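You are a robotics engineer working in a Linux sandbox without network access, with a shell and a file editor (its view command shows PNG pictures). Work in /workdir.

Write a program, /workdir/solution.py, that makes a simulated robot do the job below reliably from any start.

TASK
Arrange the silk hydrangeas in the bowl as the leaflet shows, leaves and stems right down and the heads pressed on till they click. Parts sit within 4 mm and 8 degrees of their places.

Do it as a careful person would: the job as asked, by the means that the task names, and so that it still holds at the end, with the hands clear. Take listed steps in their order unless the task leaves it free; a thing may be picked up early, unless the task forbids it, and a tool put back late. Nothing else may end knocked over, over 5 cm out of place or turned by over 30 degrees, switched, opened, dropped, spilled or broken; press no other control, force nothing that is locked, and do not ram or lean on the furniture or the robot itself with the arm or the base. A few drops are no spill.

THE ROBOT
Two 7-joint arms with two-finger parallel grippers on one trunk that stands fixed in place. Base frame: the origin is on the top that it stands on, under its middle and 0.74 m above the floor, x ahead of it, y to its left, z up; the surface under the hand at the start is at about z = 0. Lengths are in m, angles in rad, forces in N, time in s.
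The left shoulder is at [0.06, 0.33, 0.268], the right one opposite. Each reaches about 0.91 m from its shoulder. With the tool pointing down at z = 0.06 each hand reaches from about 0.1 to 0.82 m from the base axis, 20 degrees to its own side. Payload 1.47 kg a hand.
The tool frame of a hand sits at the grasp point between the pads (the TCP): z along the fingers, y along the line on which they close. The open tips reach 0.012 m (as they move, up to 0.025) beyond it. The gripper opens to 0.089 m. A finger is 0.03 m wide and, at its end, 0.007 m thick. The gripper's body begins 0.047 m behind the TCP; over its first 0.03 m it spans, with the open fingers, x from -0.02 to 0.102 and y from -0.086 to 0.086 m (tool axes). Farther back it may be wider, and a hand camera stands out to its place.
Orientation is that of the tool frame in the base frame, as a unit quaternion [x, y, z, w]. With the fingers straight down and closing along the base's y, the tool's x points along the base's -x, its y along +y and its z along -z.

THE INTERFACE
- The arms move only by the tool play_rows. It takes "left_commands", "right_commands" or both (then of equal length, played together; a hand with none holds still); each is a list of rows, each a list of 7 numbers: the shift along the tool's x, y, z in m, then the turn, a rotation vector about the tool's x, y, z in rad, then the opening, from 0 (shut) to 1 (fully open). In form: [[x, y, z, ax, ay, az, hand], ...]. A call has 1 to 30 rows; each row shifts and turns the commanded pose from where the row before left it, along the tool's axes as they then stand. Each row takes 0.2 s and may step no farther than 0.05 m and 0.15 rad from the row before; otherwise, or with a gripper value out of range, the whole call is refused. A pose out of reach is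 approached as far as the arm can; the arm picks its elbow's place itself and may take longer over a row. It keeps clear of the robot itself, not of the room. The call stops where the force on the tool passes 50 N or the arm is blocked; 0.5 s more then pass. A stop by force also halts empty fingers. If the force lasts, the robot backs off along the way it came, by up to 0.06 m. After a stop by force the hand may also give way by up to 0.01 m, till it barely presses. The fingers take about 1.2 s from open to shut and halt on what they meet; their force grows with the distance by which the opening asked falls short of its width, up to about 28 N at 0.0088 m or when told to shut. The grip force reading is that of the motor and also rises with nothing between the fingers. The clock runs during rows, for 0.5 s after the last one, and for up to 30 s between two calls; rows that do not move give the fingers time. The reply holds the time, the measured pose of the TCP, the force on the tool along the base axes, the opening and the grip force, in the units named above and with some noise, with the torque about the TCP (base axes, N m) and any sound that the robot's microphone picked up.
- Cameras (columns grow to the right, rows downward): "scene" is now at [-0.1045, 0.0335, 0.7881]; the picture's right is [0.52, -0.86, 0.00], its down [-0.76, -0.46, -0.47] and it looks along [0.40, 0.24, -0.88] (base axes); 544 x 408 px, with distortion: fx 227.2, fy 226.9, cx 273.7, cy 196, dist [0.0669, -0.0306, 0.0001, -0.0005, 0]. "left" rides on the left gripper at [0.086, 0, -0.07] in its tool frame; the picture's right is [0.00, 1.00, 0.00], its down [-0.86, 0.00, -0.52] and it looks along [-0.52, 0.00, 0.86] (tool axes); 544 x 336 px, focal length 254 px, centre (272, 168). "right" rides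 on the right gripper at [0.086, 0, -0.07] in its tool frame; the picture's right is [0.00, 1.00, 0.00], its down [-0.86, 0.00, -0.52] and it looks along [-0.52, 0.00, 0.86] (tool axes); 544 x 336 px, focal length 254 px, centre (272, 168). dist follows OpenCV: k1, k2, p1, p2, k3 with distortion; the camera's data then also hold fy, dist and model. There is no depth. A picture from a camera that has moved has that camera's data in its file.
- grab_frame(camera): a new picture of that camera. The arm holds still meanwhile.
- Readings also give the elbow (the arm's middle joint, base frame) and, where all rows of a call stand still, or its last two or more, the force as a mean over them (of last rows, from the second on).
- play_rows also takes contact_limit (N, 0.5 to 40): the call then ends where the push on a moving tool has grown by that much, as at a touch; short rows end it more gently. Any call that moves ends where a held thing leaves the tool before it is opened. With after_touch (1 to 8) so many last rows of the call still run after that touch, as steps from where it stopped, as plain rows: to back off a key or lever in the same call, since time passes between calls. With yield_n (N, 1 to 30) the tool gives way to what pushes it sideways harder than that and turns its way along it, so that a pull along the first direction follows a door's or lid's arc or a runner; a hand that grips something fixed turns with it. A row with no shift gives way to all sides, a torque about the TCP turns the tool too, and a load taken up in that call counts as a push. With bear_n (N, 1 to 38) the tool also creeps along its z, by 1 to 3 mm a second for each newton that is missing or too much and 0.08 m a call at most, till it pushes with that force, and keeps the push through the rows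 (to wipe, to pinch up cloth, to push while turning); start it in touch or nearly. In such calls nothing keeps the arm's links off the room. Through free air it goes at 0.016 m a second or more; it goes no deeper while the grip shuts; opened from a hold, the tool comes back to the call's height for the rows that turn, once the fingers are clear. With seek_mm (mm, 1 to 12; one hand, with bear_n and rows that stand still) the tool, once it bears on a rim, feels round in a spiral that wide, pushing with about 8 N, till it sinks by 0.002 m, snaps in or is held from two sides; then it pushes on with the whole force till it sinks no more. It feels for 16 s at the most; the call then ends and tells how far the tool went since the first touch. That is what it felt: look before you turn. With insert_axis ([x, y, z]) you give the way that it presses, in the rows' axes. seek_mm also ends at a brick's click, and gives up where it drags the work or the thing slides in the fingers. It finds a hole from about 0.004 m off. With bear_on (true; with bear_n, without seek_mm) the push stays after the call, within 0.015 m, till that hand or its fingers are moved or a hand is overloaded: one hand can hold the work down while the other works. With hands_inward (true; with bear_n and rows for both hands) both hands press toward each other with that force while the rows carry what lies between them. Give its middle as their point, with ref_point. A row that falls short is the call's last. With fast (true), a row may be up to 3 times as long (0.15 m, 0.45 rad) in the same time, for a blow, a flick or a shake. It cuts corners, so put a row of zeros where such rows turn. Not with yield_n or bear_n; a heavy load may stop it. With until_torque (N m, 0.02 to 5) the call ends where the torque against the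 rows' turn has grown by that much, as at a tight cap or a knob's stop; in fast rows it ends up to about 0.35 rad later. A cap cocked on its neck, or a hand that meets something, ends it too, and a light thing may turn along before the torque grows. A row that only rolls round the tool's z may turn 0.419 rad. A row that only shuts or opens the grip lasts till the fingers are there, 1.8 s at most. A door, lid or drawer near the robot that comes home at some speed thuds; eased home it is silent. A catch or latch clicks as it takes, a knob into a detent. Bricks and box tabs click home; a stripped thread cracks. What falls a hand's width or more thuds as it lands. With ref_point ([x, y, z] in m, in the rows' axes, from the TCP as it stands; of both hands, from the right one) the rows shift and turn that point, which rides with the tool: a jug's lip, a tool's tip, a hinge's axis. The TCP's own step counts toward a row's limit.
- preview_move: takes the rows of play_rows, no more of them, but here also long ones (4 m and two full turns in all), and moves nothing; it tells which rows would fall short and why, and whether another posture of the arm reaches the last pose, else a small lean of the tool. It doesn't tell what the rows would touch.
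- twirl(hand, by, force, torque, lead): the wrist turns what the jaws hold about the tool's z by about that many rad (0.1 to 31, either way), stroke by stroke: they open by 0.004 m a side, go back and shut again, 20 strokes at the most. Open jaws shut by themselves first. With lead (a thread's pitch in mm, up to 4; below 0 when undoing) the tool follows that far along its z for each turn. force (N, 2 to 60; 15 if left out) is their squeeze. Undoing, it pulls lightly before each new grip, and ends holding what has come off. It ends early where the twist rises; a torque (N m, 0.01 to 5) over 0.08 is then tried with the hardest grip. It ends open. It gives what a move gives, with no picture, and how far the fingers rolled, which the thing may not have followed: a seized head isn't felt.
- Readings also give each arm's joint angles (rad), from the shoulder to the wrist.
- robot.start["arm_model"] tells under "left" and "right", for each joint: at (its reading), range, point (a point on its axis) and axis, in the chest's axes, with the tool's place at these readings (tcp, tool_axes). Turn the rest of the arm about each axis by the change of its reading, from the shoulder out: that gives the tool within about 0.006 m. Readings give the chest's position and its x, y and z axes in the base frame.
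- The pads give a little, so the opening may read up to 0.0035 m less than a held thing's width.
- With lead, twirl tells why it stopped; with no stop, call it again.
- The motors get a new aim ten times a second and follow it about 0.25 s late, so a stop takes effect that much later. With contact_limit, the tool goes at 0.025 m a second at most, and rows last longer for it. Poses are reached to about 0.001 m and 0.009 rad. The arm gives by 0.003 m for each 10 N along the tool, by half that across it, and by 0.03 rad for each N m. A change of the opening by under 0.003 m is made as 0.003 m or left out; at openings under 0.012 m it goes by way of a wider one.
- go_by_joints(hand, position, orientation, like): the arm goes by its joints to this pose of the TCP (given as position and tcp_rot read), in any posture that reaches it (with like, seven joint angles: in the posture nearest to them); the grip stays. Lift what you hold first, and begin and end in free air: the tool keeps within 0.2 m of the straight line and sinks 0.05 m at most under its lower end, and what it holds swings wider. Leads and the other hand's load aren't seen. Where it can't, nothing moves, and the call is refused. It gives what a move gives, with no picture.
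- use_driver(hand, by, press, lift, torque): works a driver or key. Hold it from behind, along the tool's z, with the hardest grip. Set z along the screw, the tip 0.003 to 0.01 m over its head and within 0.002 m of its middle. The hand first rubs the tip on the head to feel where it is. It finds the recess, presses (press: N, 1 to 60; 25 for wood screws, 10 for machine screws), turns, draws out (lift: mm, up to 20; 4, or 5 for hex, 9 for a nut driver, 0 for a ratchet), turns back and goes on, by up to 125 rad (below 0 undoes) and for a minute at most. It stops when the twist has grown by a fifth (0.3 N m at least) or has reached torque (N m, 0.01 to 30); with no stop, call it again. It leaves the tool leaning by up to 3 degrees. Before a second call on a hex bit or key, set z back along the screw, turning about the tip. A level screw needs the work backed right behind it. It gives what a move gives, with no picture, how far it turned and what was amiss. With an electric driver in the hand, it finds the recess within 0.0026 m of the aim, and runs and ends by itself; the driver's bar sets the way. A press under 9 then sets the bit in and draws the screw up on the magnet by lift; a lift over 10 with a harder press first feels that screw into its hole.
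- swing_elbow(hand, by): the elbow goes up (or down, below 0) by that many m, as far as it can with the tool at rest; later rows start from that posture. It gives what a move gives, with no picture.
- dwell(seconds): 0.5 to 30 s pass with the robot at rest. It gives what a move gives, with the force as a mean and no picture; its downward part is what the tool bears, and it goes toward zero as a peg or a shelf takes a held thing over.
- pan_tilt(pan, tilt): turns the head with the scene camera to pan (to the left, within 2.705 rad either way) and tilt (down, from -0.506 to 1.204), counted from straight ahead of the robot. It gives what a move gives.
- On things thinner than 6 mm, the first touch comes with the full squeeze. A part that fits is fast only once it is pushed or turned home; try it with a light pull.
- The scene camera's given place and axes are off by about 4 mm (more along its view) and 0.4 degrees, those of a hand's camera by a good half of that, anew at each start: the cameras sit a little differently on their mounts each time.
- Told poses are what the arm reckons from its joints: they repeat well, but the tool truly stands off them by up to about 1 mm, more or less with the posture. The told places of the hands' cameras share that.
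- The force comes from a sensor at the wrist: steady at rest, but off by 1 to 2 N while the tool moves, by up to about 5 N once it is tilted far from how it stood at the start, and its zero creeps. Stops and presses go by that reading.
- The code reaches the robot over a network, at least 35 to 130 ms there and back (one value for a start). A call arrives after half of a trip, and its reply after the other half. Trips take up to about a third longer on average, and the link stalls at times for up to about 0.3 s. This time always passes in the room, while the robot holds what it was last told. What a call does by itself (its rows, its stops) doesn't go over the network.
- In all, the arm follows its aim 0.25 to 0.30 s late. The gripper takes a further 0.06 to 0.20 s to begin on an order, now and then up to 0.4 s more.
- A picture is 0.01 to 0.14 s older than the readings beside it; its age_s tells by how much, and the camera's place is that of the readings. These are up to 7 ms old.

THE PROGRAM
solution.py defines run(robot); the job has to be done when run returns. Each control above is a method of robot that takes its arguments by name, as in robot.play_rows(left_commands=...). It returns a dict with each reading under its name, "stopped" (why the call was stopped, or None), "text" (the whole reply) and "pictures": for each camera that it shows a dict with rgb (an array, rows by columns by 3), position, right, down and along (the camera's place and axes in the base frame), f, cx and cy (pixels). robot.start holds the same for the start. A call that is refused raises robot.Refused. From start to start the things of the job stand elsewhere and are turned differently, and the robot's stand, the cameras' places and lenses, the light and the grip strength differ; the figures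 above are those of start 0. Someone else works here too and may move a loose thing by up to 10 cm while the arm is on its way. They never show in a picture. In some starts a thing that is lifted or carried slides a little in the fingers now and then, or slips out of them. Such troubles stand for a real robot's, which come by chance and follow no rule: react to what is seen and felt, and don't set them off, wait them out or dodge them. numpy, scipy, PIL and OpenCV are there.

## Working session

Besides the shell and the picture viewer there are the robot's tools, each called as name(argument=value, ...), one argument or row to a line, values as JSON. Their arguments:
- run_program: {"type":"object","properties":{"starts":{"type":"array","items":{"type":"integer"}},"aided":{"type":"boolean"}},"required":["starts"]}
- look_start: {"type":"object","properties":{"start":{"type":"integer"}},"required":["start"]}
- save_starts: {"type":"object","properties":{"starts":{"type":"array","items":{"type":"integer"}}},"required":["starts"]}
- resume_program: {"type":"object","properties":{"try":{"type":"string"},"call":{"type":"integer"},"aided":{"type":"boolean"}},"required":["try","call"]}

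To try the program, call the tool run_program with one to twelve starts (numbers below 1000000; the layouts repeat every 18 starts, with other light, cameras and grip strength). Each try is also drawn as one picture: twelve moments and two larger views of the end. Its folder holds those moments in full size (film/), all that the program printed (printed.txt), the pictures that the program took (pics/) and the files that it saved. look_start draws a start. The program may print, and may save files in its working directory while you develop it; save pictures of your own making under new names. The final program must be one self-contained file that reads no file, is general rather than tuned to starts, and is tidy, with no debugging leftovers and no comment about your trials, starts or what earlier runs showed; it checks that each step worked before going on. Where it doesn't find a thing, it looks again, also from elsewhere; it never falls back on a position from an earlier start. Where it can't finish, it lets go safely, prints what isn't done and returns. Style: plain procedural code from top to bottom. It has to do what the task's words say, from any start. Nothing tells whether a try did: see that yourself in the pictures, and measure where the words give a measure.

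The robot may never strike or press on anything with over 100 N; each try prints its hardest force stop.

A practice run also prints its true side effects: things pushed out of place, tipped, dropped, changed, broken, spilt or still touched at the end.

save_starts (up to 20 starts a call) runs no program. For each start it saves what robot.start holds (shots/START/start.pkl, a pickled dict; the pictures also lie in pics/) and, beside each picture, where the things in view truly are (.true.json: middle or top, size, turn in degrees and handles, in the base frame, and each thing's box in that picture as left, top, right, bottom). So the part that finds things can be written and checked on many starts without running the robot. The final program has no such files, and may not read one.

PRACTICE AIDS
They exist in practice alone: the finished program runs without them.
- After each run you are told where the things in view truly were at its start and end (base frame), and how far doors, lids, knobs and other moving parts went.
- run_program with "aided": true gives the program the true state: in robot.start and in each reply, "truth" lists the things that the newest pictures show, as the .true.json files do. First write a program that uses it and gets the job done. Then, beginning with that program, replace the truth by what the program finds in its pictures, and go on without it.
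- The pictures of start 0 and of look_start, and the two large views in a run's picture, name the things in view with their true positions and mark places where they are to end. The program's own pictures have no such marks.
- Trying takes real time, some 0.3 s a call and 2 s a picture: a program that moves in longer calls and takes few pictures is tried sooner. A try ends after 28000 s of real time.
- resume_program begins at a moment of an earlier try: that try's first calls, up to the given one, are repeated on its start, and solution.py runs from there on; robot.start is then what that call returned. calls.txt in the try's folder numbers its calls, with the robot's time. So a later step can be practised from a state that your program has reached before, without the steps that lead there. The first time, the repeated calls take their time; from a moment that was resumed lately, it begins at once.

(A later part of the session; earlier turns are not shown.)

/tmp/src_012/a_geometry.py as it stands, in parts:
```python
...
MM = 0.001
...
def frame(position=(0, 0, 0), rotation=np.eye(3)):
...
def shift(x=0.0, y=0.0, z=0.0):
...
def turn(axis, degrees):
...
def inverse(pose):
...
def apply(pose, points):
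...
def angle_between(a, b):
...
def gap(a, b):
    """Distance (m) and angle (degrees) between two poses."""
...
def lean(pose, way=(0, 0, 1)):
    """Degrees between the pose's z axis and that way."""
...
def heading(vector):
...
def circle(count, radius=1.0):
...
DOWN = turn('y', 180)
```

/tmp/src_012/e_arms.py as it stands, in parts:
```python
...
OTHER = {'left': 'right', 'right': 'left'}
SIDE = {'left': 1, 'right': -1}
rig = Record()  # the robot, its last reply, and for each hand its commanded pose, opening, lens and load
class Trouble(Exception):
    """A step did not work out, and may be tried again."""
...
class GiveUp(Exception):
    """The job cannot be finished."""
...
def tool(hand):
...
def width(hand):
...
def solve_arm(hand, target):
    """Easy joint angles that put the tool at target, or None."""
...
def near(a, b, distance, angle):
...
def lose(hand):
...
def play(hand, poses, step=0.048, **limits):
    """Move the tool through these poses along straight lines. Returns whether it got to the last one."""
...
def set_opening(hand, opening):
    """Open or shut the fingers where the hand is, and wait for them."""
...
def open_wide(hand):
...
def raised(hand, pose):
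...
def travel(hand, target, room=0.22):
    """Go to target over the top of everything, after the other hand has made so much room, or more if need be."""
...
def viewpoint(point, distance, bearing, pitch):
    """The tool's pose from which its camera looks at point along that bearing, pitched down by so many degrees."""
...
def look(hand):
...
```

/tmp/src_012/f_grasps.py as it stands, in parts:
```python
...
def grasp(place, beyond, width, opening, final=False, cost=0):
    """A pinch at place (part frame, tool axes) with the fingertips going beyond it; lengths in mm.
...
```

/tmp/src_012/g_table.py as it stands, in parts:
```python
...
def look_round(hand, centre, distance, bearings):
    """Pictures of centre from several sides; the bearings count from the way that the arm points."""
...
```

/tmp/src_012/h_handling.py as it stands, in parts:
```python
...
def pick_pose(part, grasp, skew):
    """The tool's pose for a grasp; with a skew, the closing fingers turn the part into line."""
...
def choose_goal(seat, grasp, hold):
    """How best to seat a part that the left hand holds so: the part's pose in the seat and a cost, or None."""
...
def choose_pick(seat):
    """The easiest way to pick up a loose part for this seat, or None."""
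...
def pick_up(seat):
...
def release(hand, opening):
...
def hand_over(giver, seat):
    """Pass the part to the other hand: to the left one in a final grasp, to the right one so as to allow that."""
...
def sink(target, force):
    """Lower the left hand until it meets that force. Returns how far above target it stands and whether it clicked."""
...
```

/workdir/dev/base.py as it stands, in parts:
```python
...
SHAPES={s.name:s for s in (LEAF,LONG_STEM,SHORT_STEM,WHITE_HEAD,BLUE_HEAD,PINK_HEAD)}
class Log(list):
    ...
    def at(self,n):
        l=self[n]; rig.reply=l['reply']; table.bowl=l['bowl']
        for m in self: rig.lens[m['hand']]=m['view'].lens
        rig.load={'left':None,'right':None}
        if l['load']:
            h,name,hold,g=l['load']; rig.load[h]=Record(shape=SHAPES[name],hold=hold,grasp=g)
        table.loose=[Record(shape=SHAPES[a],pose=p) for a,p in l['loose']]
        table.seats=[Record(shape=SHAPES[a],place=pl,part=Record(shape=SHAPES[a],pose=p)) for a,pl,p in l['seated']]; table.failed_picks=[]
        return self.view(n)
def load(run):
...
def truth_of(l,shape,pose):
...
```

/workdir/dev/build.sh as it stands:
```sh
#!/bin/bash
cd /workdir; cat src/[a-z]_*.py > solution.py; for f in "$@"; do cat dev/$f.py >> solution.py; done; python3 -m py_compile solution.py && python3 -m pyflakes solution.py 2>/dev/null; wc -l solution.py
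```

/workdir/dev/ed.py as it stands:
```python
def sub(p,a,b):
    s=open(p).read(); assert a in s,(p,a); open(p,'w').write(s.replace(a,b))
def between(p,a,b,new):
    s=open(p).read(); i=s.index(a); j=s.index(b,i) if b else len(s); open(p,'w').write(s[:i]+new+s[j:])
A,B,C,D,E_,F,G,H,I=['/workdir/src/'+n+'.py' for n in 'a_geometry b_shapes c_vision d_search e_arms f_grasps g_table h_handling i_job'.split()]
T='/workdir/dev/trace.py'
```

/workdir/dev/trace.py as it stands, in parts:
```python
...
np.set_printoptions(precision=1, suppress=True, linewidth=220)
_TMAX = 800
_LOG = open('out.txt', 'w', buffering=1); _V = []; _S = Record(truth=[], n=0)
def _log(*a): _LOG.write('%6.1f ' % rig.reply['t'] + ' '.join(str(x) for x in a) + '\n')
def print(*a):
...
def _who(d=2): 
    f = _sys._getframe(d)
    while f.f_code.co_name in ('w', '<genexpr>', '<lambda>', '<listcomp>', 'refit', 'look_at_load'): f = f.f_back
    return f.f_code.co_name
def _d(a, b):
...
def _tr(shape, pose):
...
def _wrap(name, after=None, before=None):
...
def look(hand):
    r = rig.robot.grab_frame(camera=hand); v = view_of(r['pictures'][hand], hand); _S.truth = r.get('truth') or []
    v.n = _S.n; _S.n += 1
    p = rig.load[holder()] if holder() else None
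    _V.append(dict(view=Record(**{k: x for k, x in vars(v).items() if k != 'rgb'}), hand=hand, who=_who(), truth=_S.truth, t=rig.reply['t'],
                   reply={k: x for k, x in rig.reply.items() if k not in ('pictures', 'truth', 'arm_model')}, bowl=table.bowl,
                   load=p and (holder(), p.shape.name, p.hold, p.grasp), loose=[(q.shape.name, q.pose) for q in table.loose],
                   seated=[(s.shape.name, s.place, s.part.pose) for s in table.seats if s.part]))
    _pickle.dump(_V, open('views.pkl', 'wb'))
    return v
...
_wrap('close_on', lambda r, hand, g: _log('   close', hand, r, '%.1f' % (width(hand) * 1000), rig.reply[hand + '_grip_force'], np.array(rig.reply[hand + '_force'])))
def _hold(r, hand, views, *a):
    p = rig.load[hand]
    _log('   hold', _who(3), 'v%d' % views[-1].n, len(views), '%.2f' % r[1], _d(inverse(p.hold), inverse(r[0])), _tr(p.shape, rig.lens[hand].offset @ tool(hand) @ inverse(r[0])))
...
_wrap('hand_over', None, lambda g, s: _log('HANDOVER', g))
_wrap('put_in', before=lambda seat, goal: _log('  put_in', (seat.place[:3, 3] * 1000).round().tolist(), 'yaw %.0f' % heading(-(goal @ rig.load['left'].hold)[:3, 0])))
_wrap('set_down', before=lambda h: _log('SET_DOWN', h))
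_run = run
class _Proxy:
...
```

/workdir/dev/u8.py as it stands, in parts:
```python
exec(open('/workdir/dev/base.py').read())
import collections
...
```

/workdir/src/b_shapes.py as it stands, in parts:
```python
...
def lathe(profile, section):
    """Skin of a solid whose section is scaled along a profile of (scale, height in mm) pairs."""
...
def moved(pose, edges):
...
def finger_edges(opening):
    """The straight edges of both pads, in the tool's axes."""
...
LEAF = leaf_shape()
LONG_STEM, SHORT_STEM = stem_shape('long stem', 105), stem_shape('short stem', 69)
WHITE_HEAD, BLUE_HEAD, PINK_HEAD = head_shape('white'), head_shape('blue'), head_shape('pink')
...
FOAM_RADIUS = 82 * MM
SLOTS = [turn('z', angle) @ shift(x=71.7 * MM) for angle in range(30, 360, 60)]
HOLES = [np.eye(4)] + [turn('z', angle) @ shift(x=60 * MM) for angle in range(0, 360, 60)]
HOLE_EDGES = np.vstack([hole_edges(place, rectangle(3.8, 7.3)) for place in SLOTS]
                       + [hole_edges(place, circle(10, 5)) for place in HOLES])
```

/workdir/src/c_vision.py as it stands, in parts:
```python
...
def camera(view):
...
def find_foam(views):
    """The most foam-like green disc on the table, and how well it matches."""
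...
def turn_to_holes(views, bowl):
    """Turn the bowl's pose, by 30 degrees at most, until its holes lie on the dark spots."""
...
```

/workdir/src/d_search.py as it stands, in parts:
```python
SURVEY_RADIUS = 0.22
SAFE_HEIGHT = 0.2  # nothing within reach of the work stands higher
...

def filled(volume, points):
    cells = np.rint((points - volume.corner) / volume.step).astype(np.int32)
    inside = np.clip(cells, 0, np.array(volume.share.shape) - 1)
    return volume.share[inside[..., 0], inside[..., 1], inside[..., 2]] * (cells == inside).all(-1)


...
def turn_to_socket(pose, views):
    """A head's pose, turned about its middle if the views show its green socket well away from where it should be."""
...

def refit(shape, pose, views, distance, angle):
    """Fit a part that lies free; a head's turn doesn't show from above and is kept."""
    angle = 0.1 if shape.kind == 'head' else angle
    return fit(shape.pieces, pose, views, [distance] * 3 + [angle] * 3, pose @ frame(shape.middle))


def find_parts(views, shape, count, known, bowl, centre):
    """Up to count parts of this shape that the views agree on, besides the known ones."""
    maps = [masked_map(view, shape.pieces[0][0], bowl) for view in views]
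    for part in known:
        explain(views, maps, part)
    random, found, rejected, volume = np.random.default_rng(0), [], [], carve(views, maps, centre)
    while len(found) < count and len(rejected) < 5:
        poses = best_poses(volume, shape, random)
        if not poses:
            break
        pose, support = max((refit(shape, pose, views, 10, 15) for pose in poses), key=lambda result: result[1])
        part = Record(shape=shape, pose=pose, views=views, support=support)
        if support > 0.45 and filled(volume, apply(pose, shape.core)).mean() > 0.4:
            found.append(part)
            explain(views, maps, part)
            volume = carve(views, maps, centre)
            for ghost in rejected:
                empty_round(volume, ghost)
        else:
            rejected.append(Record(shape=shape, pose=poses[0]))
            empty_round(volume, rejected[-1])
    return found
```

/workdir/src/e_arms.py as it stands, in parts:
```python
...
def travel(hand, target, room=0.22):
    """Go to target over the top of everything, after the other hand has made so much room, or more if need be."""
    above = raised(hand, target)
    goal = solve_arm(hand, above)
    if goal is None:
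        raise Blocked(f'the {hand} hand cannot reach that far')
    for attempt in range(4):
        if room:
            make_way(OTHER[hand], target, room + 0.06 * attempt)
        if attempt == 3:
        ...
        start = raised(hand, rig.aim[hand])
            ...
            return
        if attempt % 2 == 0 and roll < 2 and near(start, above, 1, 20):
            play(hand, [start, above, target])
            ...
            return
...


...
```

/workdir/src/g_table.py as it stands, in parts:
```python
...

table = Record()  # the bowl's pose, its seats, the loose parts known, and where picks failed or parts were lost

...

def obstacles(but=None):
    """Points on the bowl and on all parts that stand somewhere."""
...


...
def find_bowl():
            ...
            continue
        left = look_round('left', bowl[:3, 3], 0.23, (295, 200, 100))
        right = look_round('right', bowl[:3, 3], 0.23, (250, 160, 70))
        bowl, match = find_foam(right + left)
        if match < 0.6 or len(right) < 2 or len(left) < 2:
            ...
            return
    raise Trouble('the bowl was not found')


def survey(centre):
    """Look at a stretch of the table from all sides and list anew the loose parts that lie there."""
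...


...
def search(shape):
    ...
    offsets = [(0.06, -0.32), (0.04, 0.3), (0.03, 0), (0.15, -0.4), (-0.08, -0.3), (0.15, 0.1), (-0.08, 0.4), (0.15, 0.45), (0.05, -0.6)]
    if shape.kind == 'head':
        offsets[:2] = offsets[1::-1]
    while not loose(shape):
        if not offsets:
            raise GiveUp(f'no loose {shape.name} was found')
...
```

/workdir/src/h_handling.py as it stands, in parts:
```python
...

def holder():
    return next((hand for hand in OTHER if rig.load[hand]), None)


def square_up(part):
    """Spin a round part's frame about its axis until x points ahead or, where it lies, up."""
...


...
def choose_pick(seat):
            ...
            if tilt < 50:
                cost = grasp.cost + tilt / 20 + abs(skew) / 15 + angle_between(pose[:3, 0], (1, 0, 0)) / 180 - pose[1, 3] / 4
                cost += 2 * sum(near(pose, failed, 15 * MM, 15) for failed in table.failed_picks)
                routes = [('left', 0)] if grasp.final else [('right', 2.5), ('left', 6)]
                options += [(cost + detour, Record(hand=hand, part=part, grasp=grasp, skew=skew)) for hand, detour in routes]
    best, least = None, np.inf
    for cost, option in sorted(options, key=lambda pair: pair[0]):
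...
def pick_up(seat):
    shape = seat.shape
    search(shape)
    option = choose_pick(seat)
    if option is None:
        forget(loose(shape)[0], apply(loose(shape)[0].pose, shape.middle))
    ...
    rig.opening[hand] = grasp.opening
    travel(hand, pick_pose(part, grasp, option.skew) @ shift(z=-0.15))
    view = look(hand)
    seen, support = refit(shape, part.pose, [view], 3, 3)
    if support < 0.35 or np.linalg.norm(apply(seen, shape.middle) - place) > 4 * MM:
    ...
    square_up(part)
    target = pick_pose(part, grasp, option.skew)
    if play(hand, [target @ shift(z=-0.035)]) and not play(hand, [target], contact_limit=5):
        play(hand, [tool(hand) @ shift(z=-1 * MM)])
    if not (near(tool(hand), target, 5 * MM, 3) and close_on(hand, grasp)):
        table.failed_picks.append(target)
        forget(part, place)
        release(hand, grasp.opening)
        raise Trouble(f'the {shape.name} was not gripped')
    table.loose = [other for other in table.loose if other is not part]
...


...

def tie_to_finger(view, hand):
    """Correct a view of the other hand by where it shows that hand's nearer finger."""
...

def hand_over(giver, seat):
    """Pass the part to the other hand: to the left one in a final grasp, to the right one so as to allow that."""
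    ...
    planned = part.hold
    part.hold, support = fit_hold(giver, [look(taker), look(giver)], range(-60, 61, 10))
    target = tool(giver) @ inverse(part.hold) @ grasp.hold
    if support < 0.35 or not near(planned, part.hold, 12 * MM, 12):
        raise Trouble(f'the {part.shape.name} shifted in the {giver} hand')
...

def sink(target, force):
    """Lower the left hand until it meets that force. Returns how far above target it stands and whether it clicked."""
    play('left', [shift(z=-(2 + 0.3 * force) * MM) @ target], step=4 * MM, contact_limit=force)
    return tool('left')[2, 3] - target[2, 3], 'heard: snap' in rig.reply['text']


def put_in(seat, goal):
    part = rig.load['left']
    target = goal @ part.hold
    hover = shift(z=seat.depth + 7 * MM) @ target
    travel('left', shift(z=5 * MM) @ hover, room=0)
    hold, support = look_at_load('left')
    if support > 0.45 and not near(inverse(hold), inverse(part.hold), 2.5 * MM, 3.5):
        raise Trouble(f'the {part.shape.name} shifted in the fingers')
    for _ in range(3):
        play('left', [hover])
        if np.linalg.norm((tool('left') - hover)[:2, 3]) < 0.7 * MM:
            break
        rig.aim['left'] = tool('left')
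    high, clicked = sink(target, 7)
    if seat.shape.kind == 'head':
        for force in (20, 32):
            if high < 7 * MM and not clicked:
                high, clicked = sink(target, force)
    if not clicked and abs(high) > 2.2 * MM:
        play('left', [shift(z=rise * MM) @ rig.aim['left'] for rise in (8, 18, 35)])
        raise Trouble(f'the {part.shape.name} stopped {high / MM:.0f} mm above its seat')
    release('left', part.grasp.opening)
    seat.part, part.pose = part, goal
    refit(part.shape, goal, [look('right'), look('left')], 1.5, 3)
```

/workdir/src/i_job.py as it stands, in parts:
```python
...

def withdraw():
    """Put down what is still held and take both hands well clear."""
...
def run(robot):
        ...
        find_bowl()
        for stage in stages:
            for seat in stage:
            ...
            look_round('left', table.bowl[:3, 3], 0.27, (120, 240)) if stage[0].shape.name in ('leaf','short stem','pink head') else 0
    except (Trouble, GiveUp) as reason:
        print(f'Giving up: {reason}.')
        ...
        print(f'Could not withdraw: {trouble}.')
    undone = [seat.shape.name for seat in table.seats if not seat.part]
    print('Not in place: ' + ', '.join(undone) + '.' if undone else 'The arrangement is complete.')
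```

```bash
cd /workdir; python3 - <<'E'
exec(open('/workdir/dev/ed.py').read())
sub(B,"HOLE_EDGES = ","FOAM_EDGES = lathe([(0, -0.05), (1, 0), (0, 0.05)], circle(72, FOAM_RADIUS / MM))\nHOLE_EDGES = ")
between(D,"def refit(","def find_parts",'''def refit(shape, pose, views, distance, angle):
    """Fit a part that lies free; a head goes by its ball, which has no turn to show."""
    angle = 0.1 if shape.kind == 'head' else angle
    return fit(shape.pieces[:1], pose, views, [distance] * 3 + [angle] * 3, pose @ frame(shape.middle))


''')
sub(D,"""            found.append(part)
""","""            if shape.kind == 'head':
                part.pose = refit(shape, turn_to_socket(pose, views), views, 3, 0)[0]
            found.append(part)
""")
sub(E_,"near(start, above, 1, 20)","near(start, above, 1, 45)")

between(G,"table = Record()","def obstacles",'''BOWL_BEARINGS = {'left': (295, 200, 100), 'right': (250, 160, 70)}
LEAST_SUPPORT = {'leaf': 0.5, 'stem': 0.2, 'head': 0.35}  # of a seated part in plain view

table = Record()  # the bowl's pose, its seats, the loose parts known, and where picks failed or parts were lost


def leaflet_stages():
    """The seats in the leaflet's order: what goes there, its pose in the bowl, and how deep it goes in."""
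    def seats(shape, places, height, depth):
        return [Record(shape=shape, place=place @ shift(z=height * MM), depth=depth * MM,
                       filled=False, clicked=False, called_off=False, attempts=0) for place in places]

    centre, far, far_left, near_left, nearest, near_right, far_right = HOLES
    return [seats(LEAF, [SLOTS[index] for index in (2, 3, 1, 4, 0, 5)], -20, 20),
            seats(LONG_STEM, [centre], -27.5, 27.5) + seats(SHORT_STEM, HOLES[1:], -27.5, 27.5),
            seats(WHITE_HEAD, [nearest, far_left, far_right], 29.5, 12)
            + seats(BLUE_HEAD, [far, near_left, near_right], 29.5, 12) + seats(PINK_HEAD, [centre], 65.5, 12)]


def seated_parts():
    return [Record(shape=seat.shape, pose=table.bowl @ seat.place) for seat in table.seats if seat.filled]


def holder():
    return next((hand for hand in OTHER if rig.load[hand]), None)


''')
sub(G,"""        left = look_round('left', bowl[:3, 3], 0.23, (295, 200, 100))
        right = look_round('right', bowl[:3, 3], 0.23, (250, 160, 70))
""","""        left, right = (look_round(each, bowl[:3, 3], 0.23, BOWL_BEARINGS[each]) for each in ('left', 'right'))
""")
sub(G,"raise Trouble('the bowl was not found')","raise GiveUp('the bowl was not found')")
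between(G,"def survey",None,'''def fit_bowl(guess, views, slack, reaches):
    """Fit the bowl, with all that it holds, as it stands on the table."""
    pieces = [('green', np.vstack([HOLE_EDGES, FOAM_EDGES]))]
    for seat in table.seats:
        if seat.filled and seat.shape.kind != 'stem':
            colour, edges = seat.shape.pieces[0]
            pieces.append((colour, moved(seat.place, edges)))
    return fit(pieces, guess, views, (slack, slack, 0.1, 0.1, 0.1, slack), reaches=reaches)


def bowl_in_place(view):
    seen, support = fit_bowl(table.bowl, [view], 1.5, (4, 2))
    return support > 0.35 - 0.009 * len(seated_parts()) and near(seen, table.bowl, 3 * MM, 2)


def sits_in(seat, pose):
    goal, mouth = table.bowl @ seat.place, (0, 0, max(seat.depth, 0.02))
    angle = gap(goal, pose)[1] if seat.shape is LEAF else lean(pose)
    return np.linalg.norm(apply(pose, mouth) - apply(goal, mouth)) < 4 * MM and angle < 7.5


def check_seat(seat, views, in_view=1.0):
    """Take a seat as empty, and as a place to search, unless the views show its part sitting right."""
    colour, edges = seat.shape.pieces[0]
    goal, buried = table.bowl @ seat.place, 0 if seat.shape.kind == 'head' else seat.depth
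    pose, support = fit([(colour, edges[edges[:, 0, 2] > buried])], goal, views,
                        [1.5] * 3 + [3 if buried else 0.1] * 3, goal @ shift(z=buried))
    seat.filled = support > in_view * LEAST_SUPPORT[seat.shape.kind] and sits_in(seat, pose)
    if not seat.filled:
        table.lost_at.append(goal[:3, 3])


def check_bowl():
    """Look at the bowl from all sides, follow it if it has moved, and check the parts in it."""
    hand = 'right' if holder() == 'left' else 'left'
    views = look_round(hand, table.bowl[:3, 3], 0.27, BOWL_BEARINGS[hand])
    if len(views) < 2:
        raise Trouble('the bowl cannot be looked at')
    guesses, (foam, match) = [table.bowl], find_foam(views)
    if match > 0.3:
        guesses.append(turn_to_holes(views, frame((*foam[:2, 3], table.bowl[2, 3]), table.bowl[:3, :3])))
    seen, support = max((fit_bowl(guess, views, 5, (10, 6, 3, 2)) for guess in guesses), key=lambda result: result[1])
    if support < 0.18:
        raise Trouble('the bowl is not to be seen')
    start = table.bowl if near(seen, table.bowl, 2 * MM, 1.5) else seen
    table.bowl = fit([('green', HOLE_EDGES)], start, views, (0.5, 0.5, 0.1, 0.1, 0.1, 0.5), reaches=(3, 2))[0]
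    crowded = any(part.shape.kind == 'head' for part in seated_parts())
    for seat in table.seats:
        if seat.filled and not (crowded and seat.shape.kind == 'stem'):
            check_seat(seat, views, 0.5 if crowded else 1)


def survey(centre):
    """Look at a stretch of the table from all sides and list anew the loose parts that lie there."""
    hand = 'right' if centre[1] < 0.15 else 'left'
    views = look_round(hand, np.r_[centre[:2], 0.04], 0.31, (45, 135, 225, 315))
    if len(views) < 2:
        return
    table.loose = [part for part in table.loose
                   if abs(apply(part.pose, part.shape.middle) - centre)[:2].max() > SURVEY_RADIUS - 0.04]
    for shape in (LEAF, LONG_STEM, SHORT_STEM, PINK_HEAD, BLUE_HEAD, WHITE_HEAD):
        empty = [seat for seat in table.seats if seat.shape is shape and not seat.filled]
        for part in find_parts(views, shape, len(empty) - len(loose(shape)), table.loose + seated_parts(), table.bowl, centre):
            seat = next((seat for seat in empty if sits_in(seat, part.pose) and (seat.clicked or shape.kind != 'head')), None)
            if seat:
                seat.filled = True
            else:
                table.loose.append(part)


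def loose(shape):
    return [part for part in table.loose if part.shape is shape]


def search(seat):
    """Survey the places where parts were lost, then the likeliest others, until a part for this seat is known."""
    while table.lost_at:
        place = table.lost_at.pop()
        table.lost_at = [other for other in table.lost_at if np.linalg.norm((other - place)[:2]) > 0.1]
        survey(place)
    offsets = [(0.06, -0.32), (0.04, 0.3), (0.03, 0), (0.15, -0.4), (-0.08, -0.3), (0.15, 0.1), (-0.08, 0.4), (0.15, 0.45), (0.05, -0.6)]
    if seat.shape.kind == 'head':
        offsets[:2] = offsets[1::-1]
    while not seat.filled and not loose(seat.shape):
        if not offsets:
            raise GiveUp(f'no loose {seat.shape.name} was found')
        survey(table.bowl[:3, 3] + (*offsets.pop(0), 0))
''')
sub(D,'''besides the known ones."""
''','''besides the known ones."""
    if count < 1:
        return []
''')

between(H,"def holder","def square_up","")
sub(H,"""                cost = grasp.cost + tilt / 20 + abs(skew) / 15 + angle_between(pose[:3, 0], (1, 0, 0)) / 180 - pose[1, 3] / 4
                cost += 2 * sum(near(pose, failed, 15 * MM, 15) for failed in table.failed_picks)
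                routes = [('left', 0)] if grasp.final else [('right', 2.5), ('left', 6)]
                options += [(cost + detour, Record(hand=hand, part=part, grasp=grasp, skew=skew)) for hand, detour in routes]
""","""                cost = grasp.cost + abs(skew) / 15 + angle_between(pose[:3, 0], (1, 0, 0)) / 180 - pose[1, 3] / 4
                for hand, detour in [('left', 0)] if grasp.final else [('right', 2.5), ('left', 6)]:
                    awkward = tilt / (20 if SIDE[hand] * pose[1, 3] > -0.05 else 13)
                    failures = sum(used == hand and near(pose, tried, 25 * MM, 30) for used, tried in table.failed_picks)
                    options.append((cost + detour + awkward + 2.5 * failures, Record(hand=hand, part=part, grasp=grasp, skew=skew)))
""")
sub(H,"""    shape = seat.shape
    search(shape)
    option = choose_pick(seat)
""","""    shape, option = seat.shape, choose_pick(seat)
""")
sub(H,"""    travel(hand, pick_pose(part, grasp, option.skew) @ shift(z=-0.15))
    view = look(hand)
""","""    target = pick_pose(part, grasp, option.skew)
    try:
        travel(hand, target @ shift(z=-0.15))
    except Blocked:
        table.failed_picks.append((hand, target))
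        raise
    view = look(hand)
""")
sub(H,"table.failed_picks.append(target)","table.failed_picks.append((hand, target))")
between(H,"def tie_to_finger","def hand_over",'''def side_view(hand):
    """The other hand's view of this one, corrected by where it shows the nearer finger."""
    view, pose, edges = look(OTHER[hand]), rig.lens[hand].offset @ tool(hand), finger_edges(width(hand))
    nearer = edges[edges[:, 0, 1] * apply(inverse(pose), camera(view)[:3, 3])[1] > 0]
    seen, support = fit([('dark', nearer)], pose, [view], (1.5, 0.1, 1.5, 0.1, 0.3, 0.1), reaches=(4, 2, 2))
    if support > 0.3:
        view.tool = pose @ inverse(seen) @ view.tool
    return view


def fit_hold(hand, views, pivots=range(-70, 71, 10)):
    """The tool's pose in the frame of the part that it holds, which may have slid or pivoted; and the support.

    For a head that is the support of its socket, which alone tells how it is turned."""
    part, pose = rig.load[hand], rig.lens[hand].offset @ tool(hand)
    pieces, pinch, expected = part.shape.pieces, pose @ part.grasp.pinch, pose @ inverse(part.hold)
    if part.shape.kind == 'head':
        ball = fit(pieces[:1], expected, views, (2, 0.4, 3, 0.1, 0.1, 0.1), pinch)[0]
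        seen = fit(pieces, turn_to_socket(ball, views), views, [2, 0.4, 3] + [6 if len(views) > 2 else 2] * 3, pinch, (8, 4, 2, 2))[0]
        return inverse(seen) @ pose, max(fit(pieces[1:], seen, [view], [0.1] * 6, reaches=(2,))[1] for view in views)
    guesses = [pinch @ turn('y', pivot) @ inverse(pinch) @ expected for pivot in pivots]
    seen, support = max((fit(pieces, guess, views, (3, 0.4, 3, 1.5, 5, 1.5), pinch, (10, 6, 3, 2, 2)) for guess in guesses),
                        key=lambda result: result[1] - min(gap(expected, result[0])[1] / 200, 0.08))
    return inverse(seen) @ pose, support


def inspect(hand, pose, sides):
    """Hold the part near that pose of the tool and measure, from so many sides, how it sits in the fingers.

    The other hand looks about along the line on which they close, so that a pivot shows. Returns the hand's own view."""
    part, other = rig.load[hand], OTHER[hand]
    spot = np.r_[(pose @ inverse(part.hold))[:2, 3], SAFE_HEIGHT - 0.035]
    closing = (SIDE[hand] * heading(pose[:3, 1]) - 17) % 180 + 17
    turned = frame(spot) @ turn('z', SIDE[hand] * (np.clip(closing, 70, 145) - closing)) @ frame(-spot) @ pose
    travel(hand, pose if solve_arm(hand, turned) is None else turned)
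    open_wide(other)
    views = []
    for bearing in (90, 125, 70) if closing < 110 else (125, 90, 70):
        with suppress(Blocked):
            travel(other, viewpoint(spot, 0.23, bearing * SIDE[hand], 10), room=0)
            views.append(side_view(hand))
        if len(views) >= sides or views and bearing == 70:
            own = look(hand)
            hold, support = fit_hold(hand, views + [own])
            if support > 0.4 or part.shape.kind == 'head' and not part.grasp.final:
                part.hold = hold
                return own
    if width(hand) < 3 * MM and part.grasp.width < 3 * MM:
        lose(hand)
    set_down(hand)
    raise Trouble(f'the {part.shape.name} in the {hand} hand could not be made out')


def set_down(hand):
    """Lower what the hand holds onto the place from which it was taken."""
    part = rig.load[hand]
    pose, place = part.pose @ part.hold, apply(part.pose, part.shape.middle)
    if lean(pose, (0, 0, -1)) > 30 or solve_arm(hand, pose) is None:
        pose = frame(place) @ turn('z', 180) @ DOWN
    travel(hand, raised(hand, pose))
    play(hand, [shift(z=-5 * MM) @ pose], contact_limit=4)
    release(hand, part.grasp.opening + 10 * MM)
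    table.lost_at.append(place)


''')
sub(H,"""    part.hold, support = fit_hold(giver, [look(taker), look(giver)], range(-60, 61, 10))
""","""    part.hold, support = fit_hold(giver, [look(taker), look(giver)])
""")
sub(H,"    if support < 0.35 or not near(planned","    if support < 0.35 and part.shape.kind != 'head' or not near(planned")
between(H,"def sink",None,'''def sink(target, force):
    """Lower the left hand until it meets that force. Returns how far above target it stands and whether it clicked."""
    deep = shift(z=-(4 + 0.4 * force) * MM) @ target
    play('left', [deep], step=4 * MM, contact_limit=force)
    clicked = 'snap' in rig.reply['text']
    if not rig.reply['stopped']:
        rig.aim['left'] = deep
        play('left', [tool('left')], step=0.02)
    return tool('left')[2, 3] - target[2, 3], clicked


def press_on(target):
    """Press the held head until it clicks; if it jams, let it right itself and grip it anew."""
    for force in (22, 32, 32):
        if sink(target, force)[1]:
            return True
        if force > 22:
            set_opening('left', rig.load['left'].grasp.opening)
            play('left', [shift(z=2 * MM) @ target])
            set_opening('left', 0)
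    return False


def put_in(seat, goal, view):
    """Seat the part that the left hand holds above it. A doubtful look calls that off, but not twice running."""
    part, wary, seat.called_off = rig.load['left'], not seat.called_off, True
    target = goal @ part.hold
    hover = shift(z=seat.depth + 7 * MM) @ target
    if wary and not bowl_in_place(view):
        check_bowl()
        raise Trouble('the bowl had moved')
    travel('left', shift(z=5 * MM) @ hover, room=0)
    if wary and seat.shape.kind != 'head':
        hold, support = fit_hold('left', [side_view('left'), look('left')], pivots=[0])
        if support > 0.45 and not near(inverse(hold), inverse(part.hold), 1.8 * MM, 3):
            raise Trouble(f'the {part.shape.name} shifted in the fingers')
    seat.called_off = False
    for _ in range(3):
        play('left', [hover])
        if np.linalg.norm((tool('left') - hover)[:2, 3]) < 0.7 * MM:
            break
        rig.aim['left'] = tool('left')
    high, seat.clicked = sink(target, 7)
    if seat.shape.kind == 'head' and not seat.clicked and -4 * MM < high < 8 * MM:
        seat.clicked = press_on(target)
    if not (seat.clicked if seat.shape.kind == 'head' else abs(high) < 2.2 * MM):
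        play('left', [shift(z=rise * MM) @ rig.aim['left'] for rise in (8, 18, 35)])
        if seat.shape.kind == 'head' and high < -4 * MM:
            stem = next(other for other in table.seats if np.allclose(other.place[:2, 3], seat.place[:2, 3]))
            check_seat(stem, [look('right'), look('left')])
        raise Trouble(f'the {part.shape.name} stopped {high / MM:.0f} mm above its seat')
    release('left', part.grasp.opening)
    check_seat(seat, [look('right'), look('left')])
''')
between(I,"def fill","def withdraw",'''def work_on(seat):
    """One attempt to fill a seat, going on from wherever the last one ended."""
    if holder() and rig.load[holder()].shape is not seat.shape:
        set_down(holder())
    if not holder():
        search(seat)
        if seat.filled:
            return
        pick_up(seat)
    hand, sides = holder(), 1 if seat.attempts == 1 else 2
    part = rig.load[hand]
    goal = hand == 'left' and part.grasp.final and choose_goal(seat, part.grasp, part.hold)
    if goal:
        view = inspect(hand, shift(z=SAFE_HEIGHT - goal.pose[2, 3]) @ goal.pose @ part.hold, sides)
        goal = choose_goal(seat, part.grasp, part.hold)
    else:
        inspect(hand, shift(0.36, 0.1 * SIDE[hand], SAFE_HEIGHT + 0.04) @ turn('z', 205) @ DOWN, sides)
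    if goal:
        put_in(seat, goal.pose, view)
    else:
        hand_over(hand, seat)


def fill(seats):
    """Work on the first empty one of these seats until a look round the bowl shows them all filled."""
    for _ in range(20 * len(seats)):
        seat = next((seat for seat in seats if not seat.filled), None)
        try:
            if seat is None:
                check_bowl()
                if all(seat.filled for seat in seats):
                    return
                continue
            seat.attempts += 1
            if seat.attempts > 16:
                break
            if seat.attempts % 5 == 0:
                check_bowl()
            work_on(seat)
        except Trouble as trouble:
            print(f'Trying again: {trouble}.')
    raise GiveUp('there were too many failed attempts')


''')
between(I,"        for stage in stages:","    except (Trouble","""        for count in range(len(stages)):
            fill(sum(stages[:count + 1], []))
""")
sub(I,"if not seat.part]","if not seat.filled]")
sub(T,"seated=[(s.shape.name, s.place, s.part.pose) for s in table.seats if s.part]","seated=[(s.shape.name, s.place, table.bowl @ s.place) for s in table.seats if s.filled]")
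sub(T,"'refit', 'look_at_load')","'refit', 'side_view')")
sub(T,"def _hold(r, hand, views, *a):","def _hold(r, hand, views, *a, **k):")
sub(T,"lambda seat, goal: _log('  put_in'","lambda seat, goal, view: _log('  put_in'")
sub(T,"_run = run","""_fit = fit
def fit(*a, **k):
    _S.last = _fit(*a, **k); return _S.last
_wrap('check_seat', lambda r, s, v, *a: (len(v) == 2 or not s.filled) and _log('   seat', s.shape.name, s.filled, 'v%d' % v[-1].n, '%.2f' % _S.last[1], _d(table.bowl @ s.place, _S.last[0]), _tr(s.shape, table.bowl @ s.place)))
_wrap('bowl_in_place', lambda r, v: r or _log('   BOWL?', 'v%d' % v.n, '%.2f' % _S.last[1], _d(table.bowl, _S.last[0])))
_wrap('check_bowl', lambda r: _log('CHECK_BOWL v%d' % _S.n, table.bowl[:3, 3] * 1000, '%.2f' % heading(table.bowl[:3, 0]), [(t['centre'], t['yaw']) for t in _S.truth if t['name'] == 'flower bowl']))
_run = run""")
sub(T,"_TMAX = 800","_TMAX = 1000")
sub('/workdir/dev/base.py',"table.seats=[Record(shape=SHAPES[a],place=pl,part=Record(shape=SHAPES[a],pose=p)) for a,pl,p in l['seated']]","table.seats=sum(leaflet_stages(),[]); table.lost_at=[]\n        for s in table.seats: s.filled=any(a==s.shape.name and np.allclose(pl,s.place) for a,pl,p in l['seated'])\n        pass")
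E
dev/build.sh trace
cat > dev/u10.py <<'E'
exec(open('/workdir/dev/base.py').read())
# replay surveys
for run in sys.argv[1:]:
    L=load(run)
    for line in open(f'/workdir/runs/{run}/out.txt'):
        if ' survey ' in line:
            c=np.array(line.split('[')[1].split(']')[0].split(),float)/1000; n=int(line.split('view')[1].split()[0])
            L.at(n); views=[L.view(k) for k in range(n,n+4) if L[k]['who']=='look_round']
            known=[p for p in table.loose if p.shape.kind!='head']+seated_parts(); out=[]
            for shape,cnt in ((PINK_HEAD,1),(BLUE_HEAD,3),(WHITE_HEAD,3)):
                for p in find_parts(views,shape,cnt,known,table.bowl,c):
                    known.append(p); e,t=truth_of(L[n+len(views)-1],shape,p.pose)
                    out.append('%s %.2f %s %.0f'%(shape.name[0],p.support,(apply(p.pose,shape.middle)*1000).round(),lean(p.pose))+(' E%s/%s'%(e,t['tilt']) if t and np.linalg.norm(e)<20 else ''))
            print(run,n,(c*1000).round(),'; '.join(out))
E
python3 dev/u10.py 012_start0 012_start5 012_start7
```

```text
1401 solution.py
012_start0 6 [357. -32.  72.] 
012_start0 121 [337. 588.  72.] p 0.83 [322. 583.  48.] 0 E[-0.2 -0.5 -1.2]/0; b 0.89 [401. 583.  48.] 0 E[-0.6 -0.2 -1.3]/0; b 0.83 [242. 583.  48.] 0; b 0.81 [242. 503.  48.] 0; w 0.88 [321. 503.  48.] 0; w 0.84 [322. 663.  48.] 0; w 0.77 [242. 663.  48.] 0 E[ 0.1 -0.1 -1.4]/0
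012_start0 130 [437. -12.  72.] w 0.76 [533. -16.  25.] 155 E[-0.3 -0.9 -2.3]/150
012_start0 139 [267. -12.  72.] w 0.71 [268. -13.  37.] 0
012_start0 148 [437.  88.  72.] w 0.65 [533. -15.  24.] 155 E[ 0.4 -0.4 -3.2]/150; w 0.57 [481.  96.  39.] 109; w 0.57 [270. -14.  38.] 0
012_start0 175 [437.  88.  72.] w 0.73 [469. 100.  38.] 179; w 0.67 [533. -16.  24.] 161 E[ 0.1 -0.7 -2.8]/150; w 0.59 [271. -13.  38.] 0 E[ 1.7 -0.3 -0.5]/0
012_start5 6 [356. -32.  73.] 
012_start5 117 [336. 588.  73.] p 0.82 [321. 583.  47.] 0 E[-1.4  0.  -1.8]/0; b 0.85 [400. 583.  47.] 0 E[-1.6  0.3 -1.6]/0; b 0.82 [241. 583.  48.] 0; b 0.77 [242. 504.  48.] 0; w 0.85 [321. 504.  48.] 0; w 0.79 [321. 663.  48.] 0; w 0.78 [241. 663.  47.] 0 E[-1.1  0.2 -1.6]/0
012_start7 6 [357. -32.  75.] 
012_start7 109 [337. 588.  75.] p 0.81 [321. 583.  49.] 0 E[-0.9  0.3  0.3]/0; b 0.86 [401. 583.  50.] 0 E[-1.  -0.3  0.8]/0; b 0.80 [242. 584.  49.] 0; b 0.77 [241. 504.  50.] 0; w 0.85 [321. 504.  50.] 0; w 0.83 [322. 664.  50.] 0; w 0.76 [242. 664.  49.] 0 E[-0.1  1.2 -0. ]/0
```

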